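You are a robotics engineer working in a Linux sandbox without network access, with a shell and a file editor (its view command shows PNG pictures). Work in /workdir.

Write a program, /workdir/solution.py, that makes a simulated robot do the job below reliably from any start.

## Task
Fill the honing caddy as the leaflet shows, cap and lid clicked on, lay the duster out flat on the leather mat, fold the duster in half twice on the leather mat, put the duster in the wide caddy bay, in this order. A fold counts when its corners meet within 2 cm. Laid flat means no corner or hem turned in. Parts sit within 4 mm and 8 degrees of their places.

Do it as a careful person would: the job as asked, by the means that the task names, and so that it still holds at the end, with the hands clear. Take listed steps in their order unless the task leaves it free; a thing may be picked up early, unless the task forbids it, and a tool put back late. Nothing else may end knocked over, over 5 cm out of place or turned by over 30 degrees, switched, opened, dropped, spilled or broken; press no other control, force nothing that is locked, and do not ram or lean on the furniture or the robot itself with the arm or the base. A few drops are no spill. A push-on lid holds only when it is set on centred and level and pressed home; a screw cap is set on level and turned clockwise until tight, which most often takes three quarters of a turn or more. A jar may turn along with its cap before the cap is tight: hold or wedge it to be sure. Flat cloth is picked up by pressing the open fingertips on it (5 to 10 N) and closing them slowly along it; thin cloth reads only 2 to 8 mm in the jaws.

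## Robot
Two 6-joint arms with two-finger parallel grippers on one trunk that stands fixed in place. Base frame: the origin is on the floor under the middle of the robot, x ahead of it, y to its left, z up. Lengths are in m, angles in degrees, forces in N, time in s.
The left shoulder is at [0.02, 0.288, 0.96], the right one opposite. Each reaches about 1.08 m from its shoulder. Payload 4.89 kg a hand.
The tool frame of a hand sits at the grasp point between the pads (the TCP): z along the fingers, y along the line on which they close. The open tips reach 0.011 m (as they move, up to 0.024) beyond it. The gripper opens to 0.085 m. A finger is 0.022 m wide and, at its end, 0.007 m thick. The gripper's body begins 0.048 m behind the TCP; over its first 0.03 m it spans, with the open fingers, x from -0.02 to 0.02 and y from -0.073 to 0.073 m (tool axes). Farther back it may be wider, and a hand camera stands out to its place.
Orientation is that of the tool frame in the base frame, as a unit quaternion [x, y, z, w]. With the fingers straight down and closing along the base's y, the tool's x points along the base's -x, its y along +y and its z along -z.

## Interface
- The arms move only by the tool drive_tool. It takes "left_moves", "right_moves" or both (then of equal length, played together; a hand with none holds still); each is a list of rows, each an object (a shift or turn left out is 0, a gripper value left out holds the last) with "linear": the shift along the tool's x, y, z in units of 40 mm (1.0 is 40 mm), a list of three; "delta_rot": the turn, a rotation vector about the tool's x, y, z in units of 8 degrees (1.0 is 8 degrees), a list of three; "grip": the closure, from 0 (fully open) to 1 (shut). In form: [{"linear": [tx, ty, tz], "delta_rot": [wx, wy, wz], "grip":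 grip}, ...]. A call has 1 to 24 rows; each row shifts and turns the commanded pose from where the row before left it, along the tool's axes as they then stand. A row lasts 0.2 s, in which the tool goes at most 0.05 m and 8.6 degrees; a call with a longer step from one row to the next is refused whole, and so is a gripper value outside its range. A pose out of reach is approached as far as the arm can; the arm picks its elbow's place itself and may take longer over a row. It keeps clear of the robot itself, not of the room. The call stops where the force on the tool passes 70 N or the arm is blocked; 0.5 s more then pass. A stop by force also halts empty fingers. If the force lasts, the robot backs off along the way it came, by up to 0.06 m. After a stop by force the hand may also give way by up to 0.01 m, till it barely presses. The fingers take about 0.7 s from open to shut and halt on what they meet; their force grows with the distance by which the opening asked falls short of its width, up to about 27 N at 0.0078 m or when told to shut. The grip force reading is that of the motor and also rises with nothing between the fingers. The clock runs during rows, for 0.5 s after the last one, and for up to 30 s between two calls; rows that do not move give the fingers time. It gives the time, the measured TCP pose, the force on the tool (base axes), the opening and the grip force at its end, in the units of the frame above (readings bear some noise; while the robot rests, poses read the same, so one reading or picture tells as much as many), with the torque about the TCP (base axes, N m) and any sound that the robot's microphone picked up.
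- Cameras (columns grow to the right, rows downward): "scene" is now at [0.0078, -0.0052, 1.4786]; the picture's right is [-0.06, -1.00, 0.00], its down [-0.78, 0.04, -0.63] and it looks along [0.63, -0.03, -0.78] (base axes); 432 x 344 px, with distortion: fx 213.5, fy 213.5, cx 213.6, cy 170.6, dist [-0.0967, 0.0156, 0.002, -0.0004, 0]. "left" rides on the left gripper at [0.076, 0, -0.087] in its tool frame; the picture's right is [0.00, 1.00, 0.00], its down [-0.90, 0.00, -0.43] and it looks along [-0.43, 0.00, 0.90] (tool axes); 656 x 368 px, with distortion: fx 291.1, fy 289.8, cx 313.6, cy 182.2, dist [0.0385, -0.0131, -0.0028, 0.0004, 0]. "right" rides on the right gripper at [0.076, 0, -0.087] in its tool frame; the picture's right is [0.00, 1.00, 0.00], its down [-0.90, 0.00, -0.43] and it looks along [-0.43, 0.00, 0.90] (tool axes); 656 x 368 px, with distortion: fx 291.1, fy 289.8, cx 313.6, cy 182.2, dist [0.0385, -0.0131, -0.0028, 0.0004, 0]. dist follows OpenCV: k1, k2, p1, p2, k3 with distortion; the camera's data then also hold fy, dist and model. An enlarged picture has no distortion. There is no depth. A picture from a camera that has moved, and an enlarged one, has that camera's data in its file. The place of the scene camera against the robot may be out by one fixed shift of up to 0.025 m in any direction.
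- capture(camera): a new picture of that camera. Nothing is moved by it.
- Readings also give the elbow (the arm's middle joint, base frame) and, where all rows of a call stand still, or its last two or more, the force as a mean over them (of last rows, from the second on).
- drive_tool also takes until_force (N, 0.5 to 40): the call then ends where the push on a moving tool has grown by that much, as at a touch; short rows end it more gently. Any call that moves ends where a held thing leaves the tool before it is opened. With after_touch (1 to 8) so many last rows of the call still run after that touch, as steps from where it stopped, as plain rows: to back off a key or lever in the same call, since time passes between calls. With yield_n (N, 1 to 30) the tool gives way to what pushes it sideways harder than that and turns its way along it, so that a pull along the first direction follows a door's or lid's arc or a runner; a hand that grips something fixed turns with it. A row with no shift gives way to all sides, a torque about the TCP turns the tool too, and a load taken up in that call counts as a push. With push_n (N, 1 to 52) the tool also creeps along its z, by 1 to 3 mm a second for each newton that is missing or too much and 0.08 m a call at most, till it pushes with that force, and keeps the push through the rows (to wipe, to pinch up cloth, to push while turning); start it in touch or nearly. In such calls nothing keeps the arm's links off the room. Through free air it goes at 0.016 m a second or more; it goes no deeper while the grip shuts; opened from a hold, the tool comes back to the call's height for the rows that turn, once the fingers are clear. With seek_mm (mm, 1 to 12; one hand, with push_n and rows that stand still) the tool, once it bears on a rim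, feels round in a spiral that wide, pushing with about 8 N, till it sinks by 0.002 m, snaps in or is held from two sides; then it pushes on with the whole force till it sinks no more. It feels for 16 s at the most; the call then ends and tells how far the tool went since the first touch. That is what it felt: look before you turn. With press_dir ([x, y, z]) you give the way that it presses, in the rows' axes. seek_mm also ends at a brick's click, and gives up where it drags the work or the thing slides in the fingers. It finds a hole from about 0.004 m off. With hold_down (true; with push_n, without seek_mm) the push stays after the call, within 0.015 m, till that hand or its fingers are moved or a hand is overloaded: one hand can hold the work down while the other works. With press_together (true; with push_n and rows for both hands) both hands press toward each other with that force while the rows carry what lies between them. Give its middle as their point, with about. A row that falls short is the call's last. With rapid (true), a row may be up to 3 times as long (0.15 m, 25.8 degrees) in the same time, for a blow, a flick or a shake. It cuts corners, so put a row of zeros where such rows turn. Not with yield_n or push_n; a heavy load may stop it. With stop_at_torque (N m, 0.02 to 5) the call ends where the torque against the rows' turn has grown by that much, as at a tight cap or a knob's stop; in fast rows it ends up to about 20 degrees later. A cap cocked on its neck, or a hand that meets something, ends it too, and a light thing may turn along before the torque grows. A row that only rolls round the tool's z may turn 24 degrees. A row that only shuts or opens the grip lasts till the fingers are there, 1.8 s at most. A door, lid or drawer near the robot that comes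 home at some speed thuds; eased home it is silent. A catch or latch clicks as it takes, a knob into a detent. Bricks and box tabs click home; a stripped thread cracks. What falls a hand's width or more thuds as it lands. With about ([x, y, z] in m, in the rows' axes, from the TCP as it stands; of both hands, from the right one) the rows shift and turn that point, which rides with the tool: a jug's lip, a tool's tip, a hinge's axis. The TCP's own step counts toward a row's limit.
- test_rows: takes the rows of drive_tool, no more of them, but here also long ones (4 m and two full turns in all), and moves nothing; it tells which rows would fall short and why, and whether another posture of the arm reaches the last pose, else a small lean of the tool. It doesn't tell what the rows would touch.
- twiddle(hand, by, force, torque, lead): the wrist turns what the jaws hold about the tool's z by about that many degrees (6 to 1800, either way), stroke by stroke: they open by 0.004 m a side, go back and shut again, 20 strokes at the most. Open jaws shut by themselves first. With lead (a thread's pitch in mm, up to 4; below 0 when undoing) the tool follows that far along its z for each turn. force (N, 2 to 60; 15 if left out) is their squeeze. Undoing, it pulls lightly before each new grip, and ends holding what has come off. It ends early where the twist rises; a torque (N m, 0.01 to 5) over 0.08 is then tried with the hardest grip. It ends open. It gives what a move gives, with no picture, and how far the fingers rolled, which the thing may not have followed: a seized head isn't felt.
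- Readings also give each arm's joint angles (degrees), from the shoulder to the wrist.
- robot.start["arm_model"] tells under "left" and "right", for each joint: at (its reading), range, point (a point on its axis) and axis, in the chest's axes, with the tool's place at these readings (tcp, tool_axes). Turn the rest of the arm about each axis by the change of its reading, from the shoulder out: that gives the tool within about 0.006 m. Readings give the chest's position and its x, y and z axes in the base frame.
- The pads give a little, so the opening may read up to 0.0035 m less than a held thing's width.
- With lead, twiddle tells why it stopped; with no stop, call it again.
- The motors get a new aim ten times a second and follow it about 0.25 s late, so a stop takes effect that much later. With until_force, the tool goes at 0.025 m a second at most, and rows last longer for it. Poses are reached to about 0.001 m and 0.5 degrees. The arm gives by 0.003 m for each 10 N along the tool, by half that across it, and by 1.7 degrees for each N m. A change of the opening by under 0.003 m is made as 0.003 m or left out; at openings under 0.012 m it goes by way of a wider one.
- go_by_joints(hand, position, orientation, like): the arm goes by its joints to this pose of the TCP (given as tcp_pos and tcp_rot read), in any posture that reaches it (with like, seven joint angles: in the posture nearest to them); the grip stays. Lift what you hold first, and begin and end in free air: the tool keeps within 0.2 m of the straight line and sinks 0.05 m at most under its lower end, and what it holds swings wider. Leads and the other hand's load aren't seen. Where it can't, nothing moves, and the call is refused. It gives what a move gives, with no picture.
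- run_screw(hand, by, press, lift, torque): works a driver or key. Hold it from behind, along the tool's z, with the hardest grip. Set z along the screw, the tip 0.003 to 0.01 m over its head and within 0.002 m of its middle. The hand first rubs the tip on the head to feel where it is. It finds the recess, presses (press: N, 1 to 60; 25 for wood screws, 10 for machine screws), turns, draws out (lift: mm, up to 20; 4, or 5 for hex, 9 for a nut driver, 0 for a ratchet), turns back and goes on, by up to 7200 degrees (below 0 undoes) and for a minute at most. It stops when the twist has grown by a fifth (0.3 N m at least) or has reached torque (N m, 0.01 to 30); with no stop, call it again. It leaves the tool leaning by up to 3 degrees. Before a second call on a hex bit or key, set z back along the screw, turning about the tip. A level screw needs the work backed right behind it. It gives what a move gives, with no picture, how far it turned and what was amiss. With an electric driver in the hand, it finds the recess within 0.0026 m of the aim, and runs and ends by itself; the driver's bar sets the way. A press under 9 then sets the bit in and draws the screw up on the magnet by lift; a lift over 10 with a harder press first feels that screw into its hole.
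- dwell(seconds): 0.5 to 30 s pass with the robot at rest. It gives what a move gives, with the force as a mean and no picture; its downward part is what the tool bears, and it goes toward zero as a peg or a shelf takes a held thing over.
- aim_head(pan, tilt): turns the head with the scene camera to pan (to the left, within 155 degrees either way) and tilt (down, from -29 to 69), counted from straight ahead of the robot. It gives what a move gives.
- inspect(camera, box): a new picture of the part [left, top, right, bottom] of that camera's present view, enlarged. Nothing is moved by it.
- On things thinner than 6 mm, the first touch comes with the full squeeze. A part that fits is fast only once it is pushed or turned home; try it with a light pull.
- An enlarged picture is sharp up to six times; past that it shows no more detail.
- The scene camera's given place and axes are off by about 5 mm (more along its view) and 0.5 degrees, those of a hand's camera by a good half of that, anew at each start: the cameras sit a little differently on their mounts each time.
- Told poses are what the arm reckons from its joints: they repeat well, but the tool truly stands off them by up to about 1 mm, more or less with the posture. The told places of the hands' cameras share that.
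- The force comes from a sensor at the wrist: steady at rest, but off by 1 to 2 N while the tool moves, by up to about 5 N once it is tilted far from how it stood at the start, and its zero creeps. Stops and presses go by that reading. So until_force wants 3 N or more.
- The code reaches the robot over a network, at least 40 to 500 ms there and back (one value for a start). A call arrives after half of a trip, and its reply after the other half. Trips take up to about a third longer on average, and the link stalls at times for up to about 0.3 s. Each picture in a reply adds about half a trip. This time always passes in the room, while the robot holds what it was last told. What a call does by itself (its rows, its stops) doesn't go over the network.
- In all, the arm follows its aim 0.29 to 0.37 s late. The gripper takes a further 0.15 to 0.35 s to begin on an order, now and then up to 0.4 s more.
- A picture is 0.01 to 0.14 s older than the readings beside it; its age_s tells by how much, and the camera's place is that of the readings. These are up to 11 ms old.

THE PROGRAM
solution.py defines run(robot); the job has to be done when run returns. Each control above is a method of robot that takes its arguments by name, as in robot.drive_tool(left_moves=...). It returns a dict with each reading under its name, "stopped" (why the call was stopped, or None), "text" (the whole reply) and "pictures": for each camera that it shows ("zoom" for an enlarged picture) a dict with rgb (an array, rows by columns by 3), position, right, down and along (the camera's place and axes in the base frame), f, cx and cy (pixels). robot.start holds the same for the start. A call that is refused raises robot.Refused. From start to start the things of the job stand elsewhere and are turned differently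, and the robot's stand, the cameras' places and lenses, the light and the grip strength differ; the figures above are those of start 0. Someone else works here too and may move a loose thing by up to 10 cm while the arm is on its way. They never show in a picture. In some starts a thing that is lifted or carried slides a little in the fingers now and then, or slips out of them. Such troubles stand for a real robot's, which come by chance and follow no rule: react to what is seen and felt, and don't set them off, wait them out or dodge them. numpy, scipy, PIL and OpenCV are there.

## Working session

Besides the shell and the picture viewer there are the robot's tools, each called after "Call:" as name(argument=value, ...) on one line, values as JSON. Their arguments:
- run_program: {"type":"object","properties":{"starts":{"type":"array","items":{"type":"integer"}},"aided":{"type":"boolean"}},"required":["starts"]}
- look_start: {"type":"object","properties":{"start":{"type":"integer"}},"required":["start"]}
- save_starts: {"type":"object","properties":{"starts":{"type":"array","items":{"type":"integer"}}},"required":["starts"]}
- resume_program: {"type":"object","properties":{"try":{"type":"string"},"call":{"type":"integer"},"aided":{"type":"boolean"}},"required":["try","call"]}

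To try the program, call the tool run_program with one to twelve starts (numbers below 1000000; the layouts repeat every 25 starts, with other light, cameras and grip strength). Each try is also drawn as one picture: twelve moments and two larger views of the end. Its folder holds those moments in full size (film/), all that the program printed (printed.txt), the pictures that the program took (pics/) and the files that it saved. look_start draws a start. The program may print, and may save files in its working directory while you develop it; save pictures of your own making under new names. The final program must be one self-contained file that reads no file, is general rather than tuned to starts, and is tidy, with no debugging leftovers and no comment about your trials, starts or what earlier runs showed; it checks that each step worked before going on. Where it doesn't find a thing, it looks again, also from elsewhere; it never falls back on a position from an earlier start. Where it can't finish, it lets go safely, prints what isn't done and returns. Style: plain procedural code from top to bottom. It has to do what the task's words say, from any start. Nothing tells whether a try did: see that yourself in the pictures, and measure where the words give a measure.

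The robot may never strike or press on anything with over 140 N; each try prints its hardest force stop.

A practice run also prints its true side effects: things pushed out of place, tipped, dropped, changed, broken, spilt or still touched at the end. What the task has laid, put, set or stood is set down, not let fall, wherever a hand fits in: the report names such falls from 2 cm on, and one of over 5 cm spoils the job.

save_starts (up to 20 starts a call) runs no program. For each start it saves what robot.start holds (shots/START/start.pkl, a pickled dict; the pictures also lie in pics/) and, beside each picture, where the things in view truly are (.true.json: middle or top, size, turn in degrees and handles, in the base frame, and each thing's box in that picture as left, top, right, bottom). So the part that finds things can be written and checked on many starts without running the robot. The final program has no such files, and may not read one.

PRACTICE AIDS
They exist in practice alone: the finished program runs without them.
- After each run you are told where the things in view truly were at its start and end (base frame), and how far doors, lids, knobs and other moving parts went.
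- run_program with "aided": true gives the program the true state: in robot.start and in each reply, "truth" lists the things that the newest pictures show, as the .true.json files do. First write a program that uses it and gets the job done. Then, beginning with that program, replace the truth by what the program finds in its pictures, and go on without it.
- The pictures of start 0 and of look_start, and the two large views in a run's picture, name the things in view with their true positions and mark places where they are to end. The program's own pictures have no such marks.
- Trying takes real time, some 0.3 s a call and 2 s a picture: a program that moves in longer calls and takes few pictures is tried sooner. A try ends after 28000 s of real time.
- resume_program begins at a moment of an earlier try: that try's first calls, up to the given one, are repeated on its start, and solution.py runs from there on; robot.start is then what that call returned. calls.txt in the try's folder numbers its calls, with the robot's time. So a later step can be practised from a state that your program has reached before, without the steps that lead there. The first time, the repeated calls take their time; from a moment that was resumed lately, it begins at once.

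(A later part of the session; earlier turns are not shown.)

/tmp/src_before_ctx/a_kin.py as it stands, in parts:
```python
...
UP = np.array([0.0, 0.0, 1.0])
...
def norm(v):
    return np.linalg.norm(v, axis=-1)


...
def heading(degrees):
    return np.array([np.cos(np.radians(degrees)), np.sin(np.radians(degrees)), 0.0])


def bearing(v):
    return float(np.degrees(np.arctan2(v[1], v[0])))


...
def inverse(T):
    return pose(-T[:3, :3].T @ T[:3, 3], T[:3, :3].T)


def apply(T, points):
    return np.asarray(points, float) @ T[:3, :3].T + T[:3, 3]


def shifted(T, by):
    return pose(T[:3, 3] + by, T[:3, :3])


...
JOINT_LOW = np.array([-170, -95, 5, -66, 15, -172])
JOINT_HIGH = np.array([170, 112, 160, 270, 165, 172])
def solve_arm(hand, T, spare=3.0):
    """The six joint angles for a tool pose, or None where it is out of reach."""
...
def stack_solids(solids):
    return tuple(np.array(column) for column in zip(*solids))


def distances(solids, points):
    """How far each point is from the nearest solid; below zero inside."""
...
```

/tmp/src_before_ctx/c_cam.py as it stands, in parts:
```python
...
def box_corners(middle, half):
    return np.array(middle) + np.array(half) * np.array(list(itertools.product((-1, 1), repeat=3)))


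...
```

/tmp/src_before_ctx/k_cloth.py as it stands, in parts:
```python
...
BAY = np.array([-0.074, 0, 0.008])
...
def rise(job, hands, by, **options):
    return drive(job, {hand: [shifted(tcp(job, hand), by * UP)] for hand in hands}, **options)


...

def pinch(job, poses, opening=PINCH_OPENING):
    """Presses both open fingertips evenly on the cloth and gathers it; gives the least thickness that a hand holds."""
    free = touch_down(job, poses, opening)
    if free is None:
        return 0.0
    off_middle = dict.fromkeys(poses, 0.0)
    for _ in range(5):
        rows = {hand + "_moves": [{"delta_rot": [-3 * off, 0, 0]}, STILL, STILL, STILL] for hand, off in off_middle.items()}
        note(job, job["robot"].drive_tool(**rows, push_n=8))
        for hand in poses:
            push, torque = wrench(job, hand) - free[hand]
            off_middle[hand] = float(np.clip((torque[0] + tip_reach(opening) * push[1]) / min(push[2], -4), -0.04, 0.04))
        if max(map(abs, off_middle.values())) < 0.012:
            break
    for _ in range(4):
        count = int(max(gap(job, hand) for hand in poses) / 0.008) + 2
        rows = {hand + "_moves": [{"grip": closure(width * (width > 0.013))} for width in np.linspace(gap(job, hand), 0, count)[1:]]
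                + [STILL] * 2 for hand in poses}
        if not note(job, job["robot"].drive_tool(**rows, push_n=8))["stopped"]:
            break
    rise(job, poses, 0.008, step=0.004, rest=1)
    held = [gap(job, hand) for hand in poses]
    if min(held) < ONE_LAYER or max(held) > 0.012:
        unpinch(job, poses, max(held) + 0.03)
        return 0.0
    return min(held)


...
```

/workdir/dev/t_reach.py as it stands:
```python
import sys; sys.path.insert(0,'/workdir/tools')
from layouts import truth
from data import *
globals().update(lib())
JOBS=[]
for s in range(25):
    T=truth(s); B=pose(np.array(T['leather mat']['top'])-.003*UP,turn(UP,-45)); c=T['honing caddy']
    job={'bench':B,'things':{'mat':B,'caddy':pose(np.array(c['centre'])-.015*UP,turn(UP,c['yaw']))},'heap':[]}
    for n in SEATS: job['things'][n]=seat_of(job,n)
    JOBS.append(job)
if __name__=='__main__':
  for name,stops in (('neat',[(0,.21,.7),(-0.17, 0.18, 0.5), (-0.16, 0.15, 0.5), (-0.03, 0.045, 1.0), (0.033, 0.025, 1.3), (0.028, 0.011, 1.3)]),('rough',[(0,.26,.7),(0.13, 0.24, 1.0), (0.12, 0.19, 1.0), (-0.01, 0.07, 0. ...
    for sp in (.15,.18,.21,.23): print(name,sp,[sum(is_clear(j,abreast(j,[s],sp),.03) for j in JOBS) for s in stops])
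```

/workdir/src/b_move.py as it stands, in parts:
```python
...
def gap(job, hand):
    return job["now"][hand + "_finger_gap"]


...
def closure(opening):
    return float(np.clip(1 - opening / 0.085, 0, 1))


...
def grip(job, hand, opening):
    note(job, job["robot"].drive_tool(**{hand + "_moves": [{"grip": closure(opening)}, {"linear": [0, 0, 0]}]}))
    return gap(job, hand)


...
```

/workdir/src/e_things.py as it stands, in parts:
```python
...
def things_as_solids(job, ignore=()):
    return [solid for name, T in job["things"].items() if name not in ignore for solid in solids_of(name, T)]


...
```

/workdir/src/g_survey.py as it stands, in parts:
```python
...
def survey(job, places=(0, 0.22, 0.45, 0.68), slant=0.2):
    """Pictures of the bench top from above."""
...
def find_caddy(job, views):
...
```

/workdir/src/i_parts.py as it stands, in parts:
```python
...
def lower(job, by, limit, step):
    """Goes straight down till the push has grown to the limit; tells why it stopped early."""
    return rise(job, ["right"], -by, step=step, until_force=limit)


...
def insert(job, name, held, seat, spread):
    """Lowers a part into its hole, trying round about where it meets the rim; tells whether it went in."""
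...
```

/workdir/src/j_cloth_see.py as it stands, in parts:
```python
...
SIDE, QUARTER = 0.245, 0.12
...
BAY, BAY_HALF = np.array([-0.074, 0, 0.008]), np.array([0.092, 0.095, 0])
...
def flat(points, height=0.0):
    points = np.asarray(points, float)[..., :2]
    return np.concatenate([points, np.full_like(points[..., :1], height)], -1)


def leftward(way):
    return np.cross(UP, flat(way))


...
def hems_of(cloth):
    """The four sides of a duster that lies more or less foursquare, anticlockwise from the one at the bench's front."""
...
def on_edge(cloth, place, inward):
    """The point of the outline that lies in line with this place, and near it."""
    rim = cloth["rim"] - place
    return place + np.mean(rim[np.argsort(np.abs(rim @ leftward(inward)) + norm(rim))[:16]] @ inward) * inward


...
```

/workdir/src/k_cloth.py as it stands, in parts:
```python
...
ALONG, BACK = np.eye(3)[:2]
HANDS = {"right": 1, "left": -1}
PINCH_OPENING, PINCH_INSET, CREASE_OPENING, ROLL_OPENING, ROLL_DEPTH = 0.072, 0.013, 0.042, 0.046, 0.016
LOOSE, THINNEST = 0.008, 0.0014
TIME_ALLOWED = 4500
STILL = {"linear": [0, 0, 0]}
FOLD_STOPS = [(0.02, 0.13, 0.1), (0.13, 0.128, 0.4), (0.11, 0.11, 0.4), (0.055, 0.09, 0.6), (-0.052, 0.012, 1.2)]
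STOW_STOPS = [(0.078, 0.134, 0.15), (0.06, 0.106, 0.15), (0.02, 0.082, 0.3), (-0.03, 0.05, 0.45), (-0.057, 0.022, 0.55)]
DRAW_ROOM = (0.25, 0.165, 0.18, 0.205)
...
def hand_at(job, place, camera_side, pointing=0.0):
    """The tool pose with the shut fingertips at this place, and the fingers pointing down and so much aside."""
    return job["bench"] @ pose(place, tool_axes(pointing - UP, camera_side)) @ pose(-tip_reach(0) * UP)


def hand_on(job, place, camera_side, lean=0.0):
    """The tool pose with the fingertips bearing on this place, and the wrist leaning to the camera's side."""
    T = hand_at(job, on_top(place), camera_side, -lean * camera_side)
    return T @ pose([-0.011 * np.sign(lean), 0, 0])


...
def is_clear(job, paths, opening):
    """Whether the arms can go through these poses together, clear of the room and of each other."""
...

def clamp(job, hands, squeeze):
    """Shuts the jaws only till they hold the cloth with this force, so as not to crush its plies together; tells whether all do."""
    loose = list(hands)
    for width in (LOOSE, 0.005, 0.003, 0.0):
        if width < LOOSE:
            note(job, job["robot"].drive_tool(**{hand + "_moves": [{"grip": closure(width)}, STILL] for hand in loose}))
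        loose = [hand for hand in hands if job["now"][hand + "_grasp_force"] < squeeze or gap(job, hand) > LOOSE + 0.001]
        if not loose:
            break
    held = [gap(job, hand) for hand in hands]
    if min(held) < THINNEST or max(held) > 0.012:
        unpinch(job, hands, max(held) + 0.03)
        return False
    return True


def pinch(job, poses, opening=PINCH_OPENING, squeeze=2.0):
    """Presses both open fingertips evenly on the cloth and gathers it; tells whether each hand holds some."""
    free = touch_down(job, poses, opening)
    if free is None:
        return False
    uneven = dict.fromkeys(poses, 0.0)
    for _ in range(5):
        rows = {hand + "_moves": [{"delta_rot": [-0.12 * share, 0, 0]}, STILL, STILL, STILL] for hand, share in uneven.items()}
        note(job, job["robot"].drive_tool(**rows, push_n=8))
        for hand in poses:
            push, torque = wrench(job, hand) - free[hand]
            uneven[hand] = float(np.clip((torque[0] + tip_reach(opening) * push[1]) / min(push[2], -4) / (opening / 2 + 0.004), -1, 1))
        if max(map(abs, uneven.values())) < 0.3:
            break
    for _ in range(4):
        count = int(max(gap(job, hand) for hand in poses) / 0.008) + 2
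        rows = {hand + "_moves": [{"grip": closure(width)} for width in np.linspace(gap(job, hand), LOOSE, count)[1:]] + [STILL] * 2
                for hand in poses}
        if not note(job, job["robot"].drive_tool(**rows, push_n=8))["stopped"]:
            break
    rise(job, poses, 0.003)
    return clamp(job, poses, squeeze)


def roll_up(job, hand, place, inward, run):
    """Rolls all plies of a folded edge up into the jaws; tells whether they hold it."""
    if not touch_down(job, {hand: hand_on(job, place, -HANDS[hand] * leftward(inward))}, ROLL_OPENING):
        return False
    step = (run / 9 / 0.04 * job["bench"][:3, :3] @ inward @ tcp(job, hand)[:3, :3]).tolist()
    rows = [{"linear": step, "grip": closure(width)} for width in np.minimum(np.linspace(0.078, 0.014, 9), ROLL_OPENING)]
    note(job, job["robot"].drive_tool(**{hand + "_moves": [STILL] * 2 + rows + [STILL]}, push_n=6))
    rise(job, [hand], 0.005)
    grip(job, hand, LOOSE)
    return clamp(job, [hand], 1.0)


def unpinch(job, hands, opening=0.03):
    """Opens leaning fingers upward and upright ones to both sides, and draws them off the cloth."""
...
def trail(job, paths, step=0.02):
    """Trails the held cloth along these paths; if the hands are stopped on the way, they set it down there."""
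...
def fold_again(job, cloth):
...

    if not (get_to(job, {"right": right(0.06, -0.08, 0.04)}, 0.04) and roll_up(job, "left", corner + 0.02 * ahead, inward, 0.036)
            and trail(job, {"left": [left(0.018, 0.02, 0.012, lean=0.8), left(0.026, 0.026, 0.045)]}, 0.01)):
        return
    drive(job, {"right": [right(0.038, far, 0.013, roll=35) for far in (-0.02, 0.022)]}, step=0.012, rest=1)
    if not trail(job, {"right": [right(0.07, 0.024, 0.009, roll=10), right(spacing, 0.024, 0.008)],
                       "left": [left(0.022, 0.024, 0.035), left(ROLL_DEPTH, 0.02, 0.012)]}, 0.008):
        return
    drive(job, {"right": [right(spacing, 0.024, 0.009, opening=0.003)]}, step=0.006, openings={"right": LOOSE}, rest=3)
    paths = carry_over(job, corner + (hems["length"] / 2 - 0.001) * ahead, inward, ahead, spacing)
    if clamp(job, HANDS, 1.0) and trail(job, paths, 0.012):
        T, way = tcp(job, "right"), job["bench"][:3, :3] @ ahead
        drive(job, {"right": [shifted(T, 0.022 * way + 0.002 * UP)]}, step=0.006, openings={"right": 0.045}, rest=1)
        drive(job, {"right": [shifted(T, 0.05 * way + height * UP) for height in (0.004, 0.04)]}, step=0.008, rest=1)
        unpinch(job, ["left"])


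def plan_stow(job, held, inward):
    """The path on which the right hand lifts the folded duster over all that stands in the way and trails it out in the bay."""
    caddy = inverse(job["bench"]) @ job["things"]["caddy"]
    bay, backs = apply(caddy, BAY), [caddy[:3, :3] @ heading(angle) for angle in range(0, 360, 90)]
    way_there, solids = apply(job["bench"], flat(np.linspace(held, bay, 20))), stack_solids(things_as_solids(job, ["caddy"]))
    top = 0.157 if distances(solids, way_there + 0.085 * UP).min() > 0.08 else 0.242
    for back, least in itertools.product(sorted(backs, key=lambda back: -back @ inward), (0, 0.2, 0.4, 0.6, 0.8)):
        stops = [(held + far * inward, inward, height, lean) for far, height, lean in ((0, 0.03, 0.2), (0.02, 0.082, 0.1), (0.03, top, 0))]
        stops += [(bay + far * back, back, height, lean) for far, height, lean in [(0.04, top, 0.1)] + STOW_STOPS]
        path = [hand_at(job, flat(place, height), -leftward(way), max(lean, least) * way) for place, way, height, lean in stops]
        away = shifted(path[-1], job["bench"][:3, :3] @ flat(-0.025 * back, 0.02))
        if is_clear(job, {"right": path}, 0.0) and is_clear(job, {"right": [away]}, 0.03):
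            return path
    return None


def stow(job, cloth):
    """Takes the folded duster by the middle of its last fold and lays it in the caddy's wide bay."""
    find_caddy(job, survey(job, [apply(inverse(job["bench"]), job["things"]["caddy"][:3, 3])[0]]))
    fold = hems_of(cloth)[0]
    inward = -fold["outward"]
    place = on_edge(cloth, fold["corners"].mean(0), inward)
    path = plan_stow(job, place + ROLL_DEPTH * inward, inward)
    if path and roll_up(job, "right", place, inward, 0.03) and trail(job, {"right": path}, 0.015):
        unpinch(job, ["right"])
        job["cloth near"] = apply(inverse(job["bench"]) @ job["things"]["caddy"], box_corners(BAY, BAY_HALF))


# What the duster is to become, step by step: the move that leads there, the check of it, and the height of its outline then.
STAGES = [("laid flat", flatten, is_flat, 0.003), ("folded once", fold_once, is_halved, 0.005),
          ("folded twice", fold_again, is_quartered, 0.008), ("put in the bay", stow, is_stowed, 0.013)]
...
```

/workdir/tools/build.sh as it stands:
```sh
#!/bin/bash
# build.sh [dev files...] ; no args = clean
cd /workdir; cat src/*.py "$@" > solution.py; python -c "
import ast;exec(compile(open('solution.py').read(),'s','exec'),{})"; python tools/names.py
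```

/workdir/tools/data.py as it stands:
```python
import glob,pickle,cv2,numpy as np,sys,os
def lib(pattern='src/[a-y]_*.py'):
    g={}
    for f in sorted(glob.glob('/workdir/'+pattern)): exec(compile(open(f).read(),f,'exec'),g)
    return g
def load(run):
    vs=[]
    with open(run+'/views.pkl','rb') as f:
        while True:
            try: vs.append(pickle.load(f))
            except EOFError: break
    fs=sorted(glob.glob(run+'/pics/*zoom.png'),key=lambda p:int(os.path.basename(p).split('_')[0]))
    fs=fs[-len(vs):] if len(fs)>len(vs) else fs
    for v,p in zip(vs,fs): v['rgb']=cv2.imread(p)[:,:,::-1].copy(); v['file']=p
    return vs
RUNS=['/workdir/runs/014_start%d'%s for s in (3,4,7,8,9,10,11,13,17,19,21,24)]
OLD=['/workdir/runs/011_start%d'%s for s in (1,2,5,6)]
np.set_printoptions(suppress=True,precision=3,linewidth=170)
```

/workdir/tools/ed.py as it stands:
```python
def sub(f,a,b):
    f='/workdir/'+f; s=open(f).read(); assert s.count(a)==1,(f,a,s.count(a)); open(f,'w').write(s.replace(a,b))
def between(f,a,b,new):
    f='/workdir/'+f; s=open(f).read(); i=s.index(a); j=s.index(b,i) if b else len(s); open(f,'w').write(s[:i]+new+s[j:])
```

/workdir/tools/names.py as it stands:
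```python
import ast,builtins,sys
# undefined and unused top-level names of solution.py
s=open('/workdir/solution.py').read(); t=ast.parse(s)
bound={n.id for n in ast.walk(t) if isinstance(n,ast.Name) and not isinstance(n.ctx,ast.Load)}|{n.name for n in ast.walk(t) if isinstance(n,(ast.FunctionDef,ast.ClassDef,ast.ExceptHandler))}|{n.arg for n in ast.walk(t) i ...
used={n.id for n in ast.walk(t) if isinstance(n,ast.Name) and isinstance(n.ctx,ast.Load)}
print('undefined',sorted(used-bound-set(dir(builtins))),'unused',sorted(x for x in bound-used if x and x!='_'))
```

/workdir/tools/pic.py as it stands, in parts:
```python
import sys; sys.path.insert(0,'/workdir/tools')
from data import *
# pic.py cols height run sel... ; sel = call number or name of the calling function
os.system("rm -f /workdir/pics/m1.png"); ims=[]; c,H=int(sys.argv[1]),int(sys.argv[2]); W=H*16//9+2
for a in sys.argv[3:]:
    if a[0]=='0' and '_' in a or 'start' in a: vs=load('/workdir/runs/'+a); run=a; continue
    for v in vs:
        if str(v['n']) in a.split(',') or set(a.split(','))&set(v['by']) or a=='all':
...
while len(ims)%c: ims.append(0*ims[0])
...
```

```bash
cd /workdir; for s in 110 112 113 115 121; do echo $s; grep -E 'PINCH|left the tool|> (lay|fold|stow)' runs/056_start$s/log.txt | grep -v push_n | sed -E 's/\[[^]]*\] F\[[^]]*\]//g; s/: the held thing left the tool//; s/stopped in //; s/^#[0-9]+ +//; s/^\. [0-9.]+//; s/until_force/uf/' | tr '\n' ' ' | sed 's/> /\n> /g' | cut -c1-200 | head -9; echo; done; grep -n -B4 -A3 '70 N\|passed' runs/056_start112/log.txt runs/056_start118/log.txt | cut -c18-260 | head -40
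```

```text
110

> lay PINCH ok l2.0/44N r2.0/44N 
> lay PINCH ok r3.6/4N l8.1/31N 
> lay PINCH ok l2.9/4N r2.0/44N  {} l5  g84.8/0.1 r5  g84.4/0.0 !! row 4 (right hand) 
> fold_once PINCH ok r7.5/3N l7.5/2N  {} l24  g7.2/0.1 r24  g7.2/0.0 !! row 6 (left hand) 
> fold_once PINCH ok r7.5/2N l1.6/43N  {} l24  g1.6/44.2 r24  g7.2/0.1 !! row 6 (right hand) 
> fold_once PINCH ok r6.8/1N l7.2/1N  {} l24  g6.8/0.1 r24  g6.4/0.0 !! row 7 (right hand) 
> fold_once PINCH ok r2.0/44N l1.6/44N 
> fold_again  {} l1  g13.7/0.0 !! row 1 (left hand) PINCH ok l2.0/43N PINCH ok r2.9/1N l2.0/44N 

112

> lay PINCH ok l8.3/18N r2.0/42N  {} l24  g4.1/0.0 r24  g2.0/41.6 !! row 13 (left hand) 
> lay PINCH ok l8.3/14N r7.1/2N  {'uf': 3} l24  g5.6/3.2 r24  g6.8/0.1 !! row 11 (right hand) 
> lay PINCH ok r6.8/8N l1.5/42N  {'uf': 3} l4  g1.5/42.1 r4  g8.8/0.1 !! row 4 (right hand) 
> lay PINCH ok l7.1/4N r2.4/20N  {} l15  g6.5/0.0 r15  g5.3/0.1 !! row 6 (right hand) 
> lay PINCH ok r2.4/2N l4.4/2N  {'uf': 3} l16  g3.2/4.2 r16  g2.0/0.0 !! row 12 (right hand) 
> lay PINCH ok l8.3/21N r10.0/42N  {'uf': 3} l21  g5.3/0.1 r21  g4.4/41.8 !! row 15 (left hand) 
> lay PINCH ok r8.8/5N l2.0/42N  {} l5  g84.0/0.0 r5  g83.1/0.0 !! row 4 (right hand) 
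> lay PINCH ok r2.7/2N l7.1/7N  {'uf': 3} l14  g5.6/0.6 r14  g2.4/0.0 !! row 14 (right hand) 

113

> lay PINCH ok r4.4/4N l7.2/15N  {'uf': 3} l21  g8.0/0.0 r21  g4.0/2.5 !! row 10 (left hand) 
> lay PINCH ok l8.8/2N r2.0/36N  {'uf': 3} l24  g8.0/0.1 r24  g2.0/35.4 !! row 23 (left hand) 
> lay PINCH ok l4.0/3N r2.0/36N 
> lay  {} l2  g5.6/0.4 r2  g3.6/14.7 !! row 2 (left hand) PINCH ok l1.6/36N r3.6/15N 
> lay PINCH ok r2.4/36N l3.2/9N 
> lay PINCH ok l2.0/36N r8.8/2N  {} l9  g2.0/36.2 r9  g8.0/0.1 !! row 7 (right hand) 
> lay PINCH ok l8.4/4N r2.4/35N 
> lay PINCH ok r2.0/36N l2.4/36N 

115

> lay PINCH ok l9.0/8N r1.6/24N  {} l19  g7.0/0.0 r19  g1.6/23.9 !! row 7 (left hand) 
> lay PINCH ok l6.2/8N r7.0/2N  {} l12  g4.3/0.1 r12  g6.2/0.2 !! row 5 (left hand) 
> lay PINCH ok l2.0/5N r6.6/6N 
> lay PINCH ok l5.9/5N r9.0/8N  {'uf': 3} l19  g7.4/0.1 r19  g7.0/0.2 !! row 5 (left hand) 
> lay PINCH ok r8.2/7N l7.0/2N  {'uf': 3} l24  g5.9/0.1 r24  g5.5/0.7 !! row 9 (left hand) 
> lay PINCH ok r6.2/3N l5.9/3N  {'uf': 3} l17  g5.1/0.9 r17  g8.6/0.1 !! row 11 (right hand) 
> lay PINCH ok l11.3/24N r6.2/3N  {'uf': 3} l15  g5.1/23.7 r15  g8.2/0.2 !! row 15 (right hand) 
> lay PINCH ok r7.4/6N l1.6/3N  {'uf': 3} l24  g1.6/2.6 r24  g7.4/0.0 !! row 13 (right hand) 

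121

> lay PINCH ok r7.7/3N l1.9/30N 
> lay PINCH ok l2.4/29N r1.9/30N 
> lay PINCH ok r7.9/10N l1.7/30N  {'uf': 3} l12  g1.7/30.0 r12  g4.3/0.0 !! row 7 (right hand) 
> lay PINCH ok r8.4/2N l1.7/30N 
> lay PINCH ok l4.3/6N r3.1/8N 
> lay PINCH ok r1.9/29N l8.9/2N  {} l10  g7.9/0.0 r10  g1.9/29.8 !! row 4 (left hand) 
> lay PINCH ok r7.9/3N l8.4/2N  {'uf': 3} l12  g7.2/0.3 r12  g7.2/0.1 !! row 5 (right hand) 
> lay PINCH ok r7.9/7N l7.9/4N  {'uf': 3} l17  g6.7/0.4 r17  g5.5/0.2 !! row 17 (right hand) 

/log.txt-295-#249  . 545.5 {'until_force': 5} l5 [737.8 145.2 762. ] F[ 0.   0.8 -0.7] g72.4/0.1 !! stopped in row 5 (left hand): the force on the tool changed by as much as was asked (hand on the other arm); the commanded pose now lies on the
/log.txt-296-#250  . 547.1 {'push_n': 8} l4 [738.2 145.2 759.6] F[0.5 1.9 6.9] g72.8/2.4 r4 [781.5 113.8 763.9] F[-1.1 -3.   5.5] g72.8/1.9 
/log.txt-297-#251  . 548.7 {'push_n': 8} l4 [738.3 145.2 759.6] F[0.6 2.1 6.7] g73.3/2.4 r4 [782.1 114.  763.4] F[-2.1 -3.8  6.1] g72.8/2.9 
/log.txt-298-#252  . 550.3 {'push_n': 8} l4 [738.4 145.2 759.5] F[0.7 1.6 8.4] g73.3/2.6 r4 [782.1 114.1 763.4] F[-2.3 -4.2  6.6] g72.8/1.7 
/log.txt:299:#253  . 563.9 {'push_n': 8} l12 [752.1 146.2 769.7] F[3.6 0.  2.3] g14.5/4.0 r12 [764.6 116.5 771.1] F[-3.5 -0.3 -0.4] g14.8/15.1 !! stops so far: 1, the hardest at 70 N | stopped in row 9 (left hand): the force on the tool passed
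/log.txt:300:#254  . 566.5 {'push_n': 8} l4 [755.5 146.3 769.3] F[12.2 -2.9  6.4] g12.4/24.6 r4 [767.1 116.8 771.1] F[-15.5  -1.7   9.7] g13.9/42.2 !! stops so far: 1, the hardest at 70 N
/log.txt:301:#255  . 567.4 {} l1 [755.3 146.4 769.6] F[5.8 1.6 1.3] g12.4/25.0 r1 [766.9 116.9 771.3] F[-6.5 -2.3  2.8] g13.9/41.7 !! stops so far: 1, the hardest at 70 N
/log.txt:302:#256  . 569.2 {} l2 [755.4 146.4 769.6] F[9.1 1.7 2.2] g12.1/42.3 r2 [766.8 116.9 771.3] F[-7.4 -2.1  1.2] g13.9/42.4 !! stops so far: 1, the hardest at 70 N
/log.txt:303:#257  . 570.4 {} l2 [755.3 146.5 769.6] F[5.9 4.2 3.1] g12.1/41.7 r2 [766.7 117.  771.3] F[-5.4 -3.8  1.6] g13.9/42.0 !! stops so far: 1, the hardest at 70 N
/log.txt:304:#258  . 571.6 {} l2 [755.3 146.5 769.6] F[0.7 6.  7.9] g12.1/41.9 r2 [766.7 117.1 771.2] F[-3.5 -3.2  0.3] g13.9/42.1 !! stops so far: 1, the hardest at 70 N
/log.txt-305-#259  CLOTH down [[-69,73,27],[38,168,0],[16,108,2],[28,132,9]] sides [146  64  28 116] 0.22 top 40.0 real 2301
/log.txt:306:#260  . 573.1 {} l3 [756.2 145.1 768.6] F[-11.7   2.2   4.6] g44.0/0.3 r3 [766.5 115.6 770.7] F[12.  -1.9 -2.8] g44.0/0.3 !! stops so far: 1, the hardest at 70 N
/log.txt:307:#261  . 575.1 {} l6 [754.6 146.5 829.3] F[-10.    3.5   1.6] g44.0/0.1 r6 [766.3 117.4 831.4] F[ 9.8 -3.3 -2.4] g44.0/0.0 !! stops so far: 1, the hardest at 70 N
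/log.txt-308-#261  PINCH 0.0 r44.0/0N l44.0/0N
/log.txt-309-#261 < lay False 
/log.txt:310:#262 . 577.7 {'rapid': True} l9 [ 335.5  353.  1042.5] F[ 0.5 -0.1 -1.3] g29.9/0.0 !! stops so far: 1, the hardest at 70 N
/log.txt-311-#262 !! travel failed left [ 330.  360. 1030.]
/log.txt:312:#263 . 579.7 {'rapid': True} r6 [ 719.   120.2 1007.5] F[ 0.8  0.2 -0.8] g85.2/0.1 !! stops so far: 1, the hardest at 70 N
/log.txt:313:#265 . 581.5 {'rapid': True} r4 [ 647.8  192.7 1005.9] F[0.9 0.  0.6] g85.2/0.1 !! stops so far: 1, the hardest at 70 N
/log.txt-314-#266 CLOTH seen [[-74,72,28],[40,169,0],[0,105,3],[36,129,6]] sides [152  75  43 126] 0.26 top 53.0 real 2323
/log.txt-315-#266 SEEN area 0.22 180/65 119/19 164/13 17/8 XY [150  75  43 124  81  40] 3D 152
/log.txt-316-#266 PLAN ('+1', 0.19, {'left': [-44.0, 111.0, 3.0], 'right': [22.0, 100.0, 6.0]})
/log.txt-317-#266 > lay
/log.txt:318:#267  . 585.2 {'rapid': True} r5 [737.  140.9 831.2] F[ 0.1 -0.3 -0.3] g72.4/0.0 !! stops so far: 1, the hardest at 70 N
/log.txt:319:#268  . 589.0 {'rapid': True} l10 [697.8 200.1 828.7] F[-0.5  0.2 -0.7] g72.4/0.1 !! stops so far: 1, the hardest at 70 N
/log.txt:320:#269  . 591.6 {} l5 [699.  198.9 774.8] F[-0.3  0.5 -0.4] g72.4/0.0 r5 [737.9 141.1 777.1] F[0.2 0.1 0.3] g72.4/0.1 !! stops so far: 1, the hardest at 70 N
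/log.txt:321:#270  . 593.1 {'until_force': 5} r5 [738.3 141.3 771.9] F[1.  0.1 1.3] g72.4/0.1 !! stops so far: 1, the hardest at 70 N | stopped in row 4 (right hand): the force on the tool changed by as much as was asked (hand on the other arm
/log.txt:322:#271  . 594.5 {'until_force': 5} l5 [698.7 199.2 768.9] F[0.4 1.  1.2] g72.8/0.3 !! stops so far: 1, the hardest at 70 N | stopped in row 4 (left hand): touch
/log.txt:323:#272  . 596.1 {'push_n': 8} l4 [698.4 199.8 763.6] F[1.6 3.  0.3] g72.8/0.6 r4 [738.7 143.9 762.8] F[-1.2 -2.9  5.3] g72.8/0.8 !! stops so far: 1, the hardest at 70 N
/log.txt:324:#273  . 597.6 {'push_n': 8} l4 [698.7 199.6 761.7] F[-2.4  4.8  8.3] g72.8/1.8 r4 [739.  144.  762.4] F[ 1.6 -4.4  7.2] g73.3/3.3 !! stops so far: 1, the hardest at 70 N
/log.txt:325:#274  . 599.2 {'push_n': 8} l4 [698.4 200.  761.2] F[-1.2  2.2  7.3] g73.3/2.6 r4 [739.  144.2 762.5] F[ 0.8 -3.3  7.1] g72.8/2.5 !! stops so far: 1, the hardest at 70 N
/log.txt:326:#275  . 607.6 {'push_n': 8} l12 [699.9 198.9 769.6] F[1.7 0.  7. ] g14.8/0.0 r12 [739.2 143.2 770.8] F[ 1.2 -1.   9.1] g6.8/6.4 !! stops so far: 1, the hardest at 70 N
/log.txt:327:#276  . 609.2 {} l1 [699.6 198.5 770.1] F[2.7 1.2 1.6] g6.8/5.7 r1 [738.7 143.2 770.9] F[ 1.9 -1.3  3.9] g7.1/7.0 !! stops so far: 1, the hardest at 70 N
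/log.txt-328-#276  PINCH ok l6.8/6N r7.1/7N
/log.txt:329:#277  . 612.4 {} l12 [658.4 121.3 988. ] F[-3.1  0.6  1.9] g5.6/1.1 r12 [611.7  72.6 992.6] F[ 3.3  0.5 -0.3] g6.0/2.6 !! stops so far: 1, the hardest at 70 N
/log.txt:330:#278  . 615.7 {'until_force': 3} l24 [683.4 144.5 987. ] F[0.3 0.6 1.8] g8.3/0.1 r24 [591.4  53.4 990.1] F[0.4 0.  0.2] g5.6/1.5 !! stops so far: 1, the hardest at 70 N | stopped in row 14 (left hand): the held thing left the tool
/log.txt:331:#279  . 621.3 {} l24 [703.4 110.7 777.3] F[-0.2  0.7 -0.3] g8.3/0.1 r24 [612.2  21.1 780.1] F[ 0.7  0.3 -0.4] g5.6/1.6 !! stops so far: 1, the hardest at 70 N
/log.txt:332:#280  . 622.7 {} l3 [708.  106.2 777.8] F[-0.1  0.2 -0.5] g8.3/0.1 r3 [616.7  16.  781.1] F[ 0.2 -0.1 -0.4] g5.6/1.4 !! stops so far: 1, the hardest at 70 N
/log.txt:333:#281  . 623.6 {} l1 [708.  106.7 777.9] F[-0.3  0.1 -0.6] g8.3/0.1 r1 [617.   17.  781.2] F[ 0.3 -0.2  0. ] g5.6/1.9 !! stops so far: 1, the hardest at 70 N
/log.txt:334:#282  . 625.3 {'until_force': 4} r6 [616.9  16.9 774.6] F[0.6 0.2 0.9] g6.0/2.9 !! stops so far: 1, the hardest at 70 N | stopped in row 5 (right hand): touch
```

```bash
cd /workdir; grep -n -A40 '> stow' runs/056_start111/log.txt | cut -c1-200 | tail -27; python tools/pic.py 5 170 056_start111 trail,'<lambda>' 056_start120 trail,'<lambda>'
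```

```text
244-#203   . 374.4 {} r1 [667.8 108.4 769.6] F[ 0.5 -1.1  0.6] g12.9/0.5 
245-#204   . 375.9 {} r2 [668.2 108.5 770.1] F[-0.1 -1.1  0.6] g6.7/0.6 
246-#205   . 378.1 {} r2 [667.8 108.2 769.9] F[0.3 0.  0.2] g14.4/0.1 
247-#206   . 380.4 {} r2 [667.8 108.2 770.2] F[ 0.1 -0.4  0.1] g12.6/0.1 
248-#207   . 386.4 {} r2 [667.8 108.1 770.1] F[-0.1 -0.7  0.4] g3.3/6.6 
249-#207   PINCH ok r3.3/7N
250-#207  < roll_up True 
251-#208  CLOTH held [[55,128,5],[57,126,8],[56,117,9],[55,124,4]] sides [4 9 8 4] 0.24 top 40.0 real 1068
252-#209  . 392.1 {} r24 [751.1 -43.4 920.6] F[ 0.1  0.1 -0.3] g3.3/6.5 
253-#210  . 394.6 {} r9 [ 798.8 -152.7  919.6] F[ 0.1 -0.1 -0.2] g3.3/6.4 
254-#211  CLOTH hangs [[330,-70,44],[330,-60,48],[329,-32,79],[328,-85,50]] sides [11 42 60 16] 0.09 top 172.0 real 1108
255-#212  . 397.8 {} r11 [ 779.8 -168.6  845.9] F[-0.1 -0.4 -0.3] g3.3/6.8 
256-#213  CLOTH half [[334,-36,9],[328,-33,12],[343,-51,18],[335,-51,9]] sides [ 7 24 12 15] 0.15 top 100.0 real 1125
257-#214  . 400.5 {} r9 [ 718.1 -222.5  782.7] F[ 0.2 -0.2 -0.4] g3.3/6.3 
258-#215  CLOTH down [[332,-55,9],[326,-53,12],[345,-87,12],[333,-68,9]] sides [ 7 40 23 14] 0.26 top 44.0 real 1140
259-#216  . 402.4 {} r5 [ 727.8 -213.5  789.8] F[-0.1 -0.7 -0.2] g30.3/0.1 
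260-#217  . 404.6 {} r7 [ 699.3 -239.8  850.1] F[-0.3 -0.4 -0.4] g30.0/0.0 
261-#217 < stow None 
262-#218 . 407.1 {'rapid': True} r9 [ 816.4 -215.  1044.7] F[ 0.4  0.3 -0.3] g85.1/0.1 
263-#220 . 408.9 {'rapid': True} r4 [ 731.8 -132.3 1044.4] F[-0.3  0.3  0. ] g85.1/0.1 
264-#221 CLOTH seen [[332,-55,9],[326,-53,12],[344,-85,9],[333,-68,9]] sides [ 7 38 20 14] 0.28 top 27.0 real 1157
265-#221 SEEN area 0.27 124/5 136/17 132/12 120/6 XY [ 7 37 20 14 33 17] 3D 37
266-#221 PLAN ('+1', 0.15, {'left': [221.0, -119.0, 0.0], 'right': [315.0, -119.0, 3.0]})
267-#221 > lay
268-#222  . 412.7 {'rapid': True} r9 [ 790.  -222.2  828. ] F[0.1 0.3 0.5] g72.5/0.1 
269-#223  . 415.7 {'rapid': True} l11 [ 721.9 -152.4  825.6] F[-0.5  0.6 -0.1] g72.5/0.1 
270-#224  . 417.4 {} l5 [ 721.1 -152.5  771.2] F[-0.5  1.1 -0.1] g72.5/0.1 r5 [ 790.5 -221.3  772.9] F[ 0.5 -0.3  0.5] g72.5/0.1 
```

View /workdir/pics/m1.png

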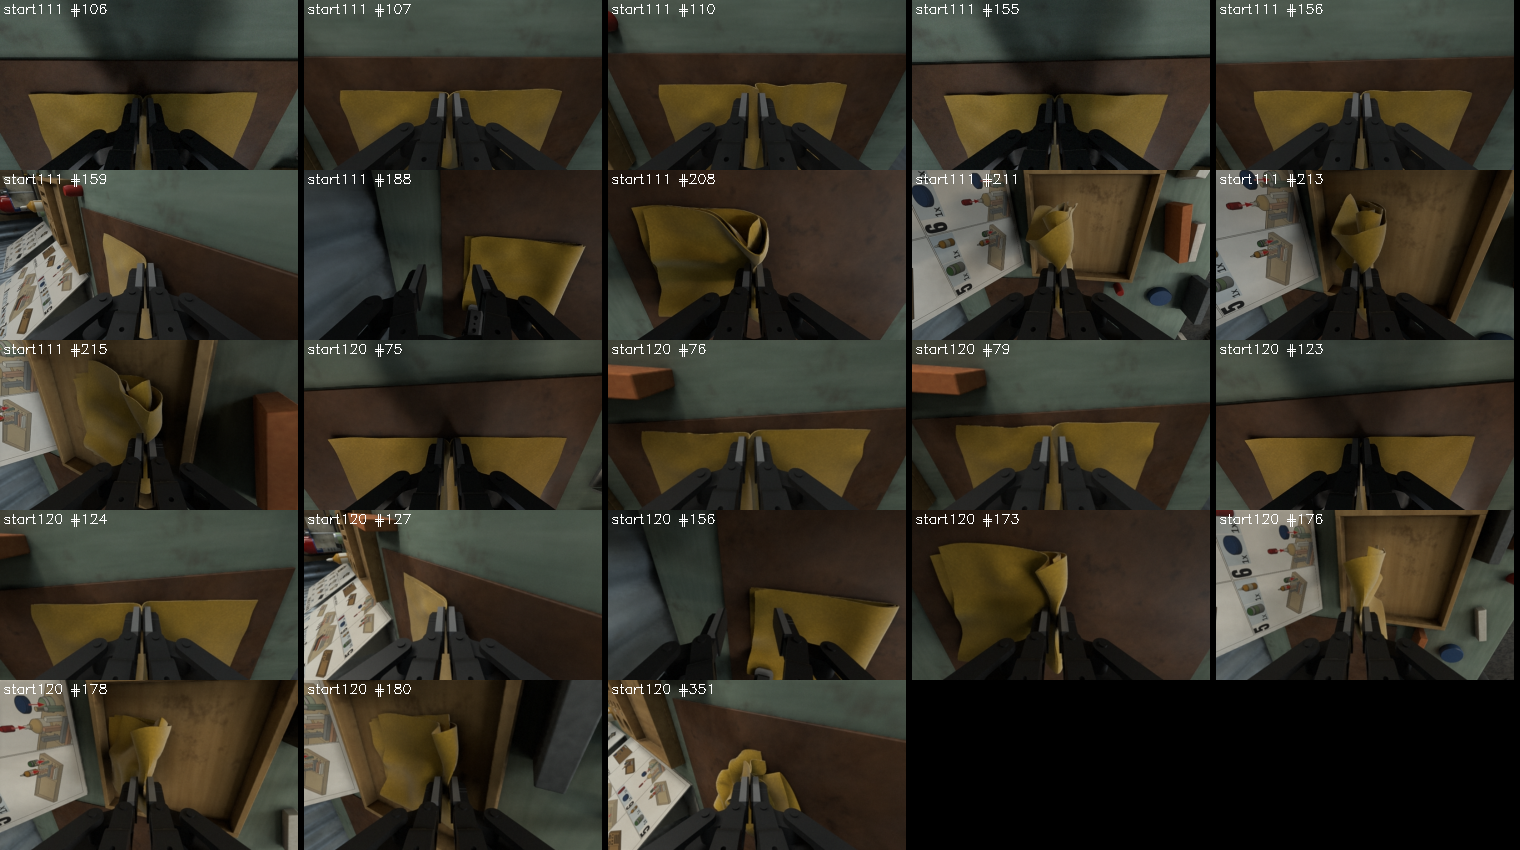

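```bash
cd /workdir
grep -n -A3 'SEEN' runs/056_start116/log.txt | grep -B0 -A0 '#35[0-9] SEEN'; grep -A14 '> stow' runs/056_start1{14,17,19,20,10}/log.txt -h | grep -c . ; for s in 110 114 117 119 120; do sed -n '/> stow/,/< stow/p' runs/056_start$s/log.txt | grep PINCH; done; grep -A12 '#300 PLAN\|#30[0-9] PLAN' runs/056_start117/log.txt | cut -c1-150 | head -30
cat > /tmp/e.py <<'E'
import sys; sys.path.insert(0,'/workdir/tools')
from ed import *
f='src/k_cloth.py'
sub(f,'LOOSE, THINNEST = 0.008, 0.0014','THINNEST = 0.0014')
between(f,'def clamp(','def pinch(','''def has_cloth(job, hands, thickest=0.012):
    """Whether the shut jaws of each hand hold cloth; if not, they all let go."""
    held = [gap(job, hand) for hand in hands]
    if min(held) < THINNEST or max(held) > thickest:
        unpinch(job, hands, max(held) + 0.03)
        return False
    return True


''')
sub(f,'opening=PINCH_OPENING, squeeze=2.0):','opening=PINCH_OPENING):')
sub(f,'''[{"grip": closure(width)} for width in np.linspace(gap(job, hand), LOOSE, count)[1:]] + [STILL] * 2
                for hand in poses}''','''[{"grip": closure(width * (width > 0.013))} for width in np.linspace(gap(job, hand), 0, count)[1:]]
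                + [STILL] * 2 for hand in poses}''')
sub(f,'''    rise(job, poses, 0.003)
    return clamp(job, poses, squeeze)''','''    rise(job, poses, 0.008, step=0.004, rest=1)
    return has_cloth(job, poses)''')
sub(f,'''def roll_up(job, hand, place, inward, run):''','''def roll_up(job, hand, place, inward, run, side=1):''')
sub(f,'-HANDS[hand] * leftward(inward))}, ROLL','side * leftward(inward))}, ROLL')
sub(f,'''    grip(job, hand, LOOSE)
    return clamp(job, [hand], 1.0)''','''    grip(job, hand, VAR["gap"] * (hand == "right"))
    return has_cloth(job, [hand])''')
sub(f,'openings={"right": LOOSE}','openings={"right": 0}')
sub(f,'if clamp(job, HANDS, 1.0) and','if has_cloth(job, HANDS) and')
between(f,'def plan_stow(','# What the duster is to become','''def plan_stow(job, held, inward):
    """How the right hand lifts the folded duster over all in the way and trails it out in the bay: its camera's side and its path."""
    caddy = inverse(job["bench"]) @ job["things"]["caddy"]
    bay, backs = apply(caddy, BAY), [caddy[:3, :3] @ heading(angle) for angle in range(0, 360, 90)]
    way_there, solids = apply(job["bench"], flat(np.linspace(held, bay, 20))), stack_solids(things_as_solids(job, ["caddy"]))
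    top = 0.157 if distances(solids, way_there + 0.085 * UP).min() > 0.08 else 0.242
    for back, least, side in itertools.product(sorted(backs, key=lambda back: -back @ inward), (0, 0.2, 0.4, 0.6, 0.8), (1, -1)):
        middle = bay - (QUARTER / 2 - VAR["inset"] - 0.004) * leftward(back)
        stops = [(held + far * inward, inward, height, lean) for far, height, lean in ((0, 0.03, 0.2), (0.02, 0.082, 0.1), (0.03, top, 0))]
        stops += [(middle + far * back, back, height, lean) for far, height, lean in [(0.04, top, 0.1)] + STOW_STOPS + VAR["end"]]
        path = [hand_at(job, flat(place, height), side * leftward(way), max(lean, least) * way) for place, way, height, lean in stops]
        away = shifted(path[-1], job["bench"][:3, :3] @ flat(-0.025 * back, 0.02))
        if is_clear(job, {"right": path}, 0.0) and is_clear(job, {"right": [away]}, 0.03):
            return side, path
    return 0, None


def stow(job, cloth):
    """Takes the folded duster by its last fold, near the hems so that its corners keep together, and lays it in the wide bay."""
    find_caddy(job, survey(job, [apply(inverse(job["bench"]), job["things"]["caddy"][:3, 3])[0]]))
    fold = hems_of(cloth)[0]
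    inward = -fold["outward"]
    place = on_edge(cloth, fold["corners"][1] + VAR["inset"] * leftward(inward), inward)
    side, path = plan_stow(job, place + ROLL_DEPTH * inward, inward)
    if path and roll_up(job, "right", place, inward, 0.03, side) and trail(job, {"right": path}, 0.015):
        unpinch(job, ["right"])
        job["cloth near"] = apply(inverse(job["bench"]) @ job["things"]["caddy"], box_corners(BAY, BAY_HALF))


''')
sub(f,''', (-0.03, 0.05, 0.45), (-0.057, 0.022, 0.55)]''',''']
ENDS = [[(-0.03, 0.05, 0.45), (-0.057, 0.022, 0.55)], [(-0.02, 0.055, 0.7), (-0.046, 0.022, 1.0)]]
VAR = {"inset": 0.02, "gap": 0.0, "end": ENDS[0]}''')
E
python /tmp/e.py; tools/build.sh
cat > /tmp/t.py <<'E'
import sys; sys.path.insert(0,'/workdir/dev')
from t_reach import *
for ins in (.017,.03):
  for e in ENDS:
    VAR.update(inset=ins,end=e); out=[]
    for k,j in enumerate(JOBS):
        s,p=plan_stow(j,np.array([.055-ins,.016,.008]),np.array([0,1.,0])); B=inverse(j['bench'])
        out.append('%+d:%d/%.1f'%(s,bearing((B@p[-1])[:3,2])/10+.5,norm((B@p[2])[:2,2])) if p else 'None')
    print(ins,e[-1],*out)
print([int(solve_arm('right',hand_on(JOBS[0],np.array([.035,0,0]),s*ALONG))[5]) for s in (1,-1)],JOINT_LOW,JOINT_HIGH)
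E
python /tmp/t.py
```

```text
410:#350 SEEN area 0.25 122/6 126/5 128/15 117/9 XY [6 2 4 6 8 4] 3D 12
79
#417   PINCH ok r5.2/1N
#212   PINCH ok r8.4/5N
#250   PINCH ok r5.1/1N
#168   PINCH ok r5.6/1N
#172   PINCH ok r8.1/2N
undefined [] unused ['optimize']
0.017 (-0.057, 0.022, 0.55) +1:9/0.0 +1:9/0.0 +1:9/0.4 +1:9/0.2 +1:9/0.0 +1:9/0.2 +1:9/0.0 +1:9/0.0 +1:9/0.0 +1:9/0.2 +1:9/0.2 +1:9/0.0 +1:9/0.0 +1:9/0.0 +1:9/0.0 +1:9/0.0 +1:9/0.0 +1:8/0.0 +1:9/0.0 +1:9/0.0 +1:9/0.2 +1:9/0.2 +1:9/0.0 +1:9/0.0 +1:9/0.2
0.017 (-0.046, 0.022, 1.0) +1:9/0.0 +1:9/0.0 +1:9/0.4 +1:9/0.2 +1:9/0.0 +1:9/0.2 +1:9/0.0 +1:9/0.0 +1:9/0.0 +1:9/0.2 +1:9/0.2 +1:9/0.0 +1:9/0.0 +1:9/0.0 +1:9/0.0 +1:9/0.0 +1:9/0.0 +1:8/0.0 +1:9/0.0 +1:9/0.0 +1:9/0.2 +1:9/0.2 +1:9/0.0 +1:9/0.0 +1:9/0.2
0.03 (-0.057, 0.022, 0.55) +1:9/0.0 +1:9/0.0 +1:9/0.4 +1:9/0.2 +1:9/0.0 +1:9/0.2 +1:9/0.0 +1:9/0.0 +1:9/0.0 +1:9/0.2 +1:9/0.2 +1:9/0.0 +1:9/0.0 +1:9/0.0 +1:9/0.0 +1:9/0.0 +1:9/0.0 +1:8/0.0 +1:9/0.0 +1:9/0.0 +1:9/0.2 +1:9/0.2 +1:9/0.0 +1:9/0.0 +1:9/0.2
0.03 (-0.046, 0.022, 1.0) +1:9/0.0 +1:9/0.0 +1:9/0.4 +1:9/0.2 +1:9/0.0 +1:9/0.2 +1:9/0.0 +1:9/0.0 +1:9/0.0 +1:9/0.2 +1:9/0.2 +1:9/0.0 +1:9/0.0 +1:9/0.0 +1:9/0.0 +1:9/0.0 +1:9/0.0 +1:8/0.0 +1:9/0.0 +1:9/0.0 +1:9/0.2 +1:9/0.2 +1:9/0.0 +1:9/0.0 +1:9/0.2
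[-106, 73] [-170  -95    5  -66   15 -172] [170 112 160 270 165 172]
```

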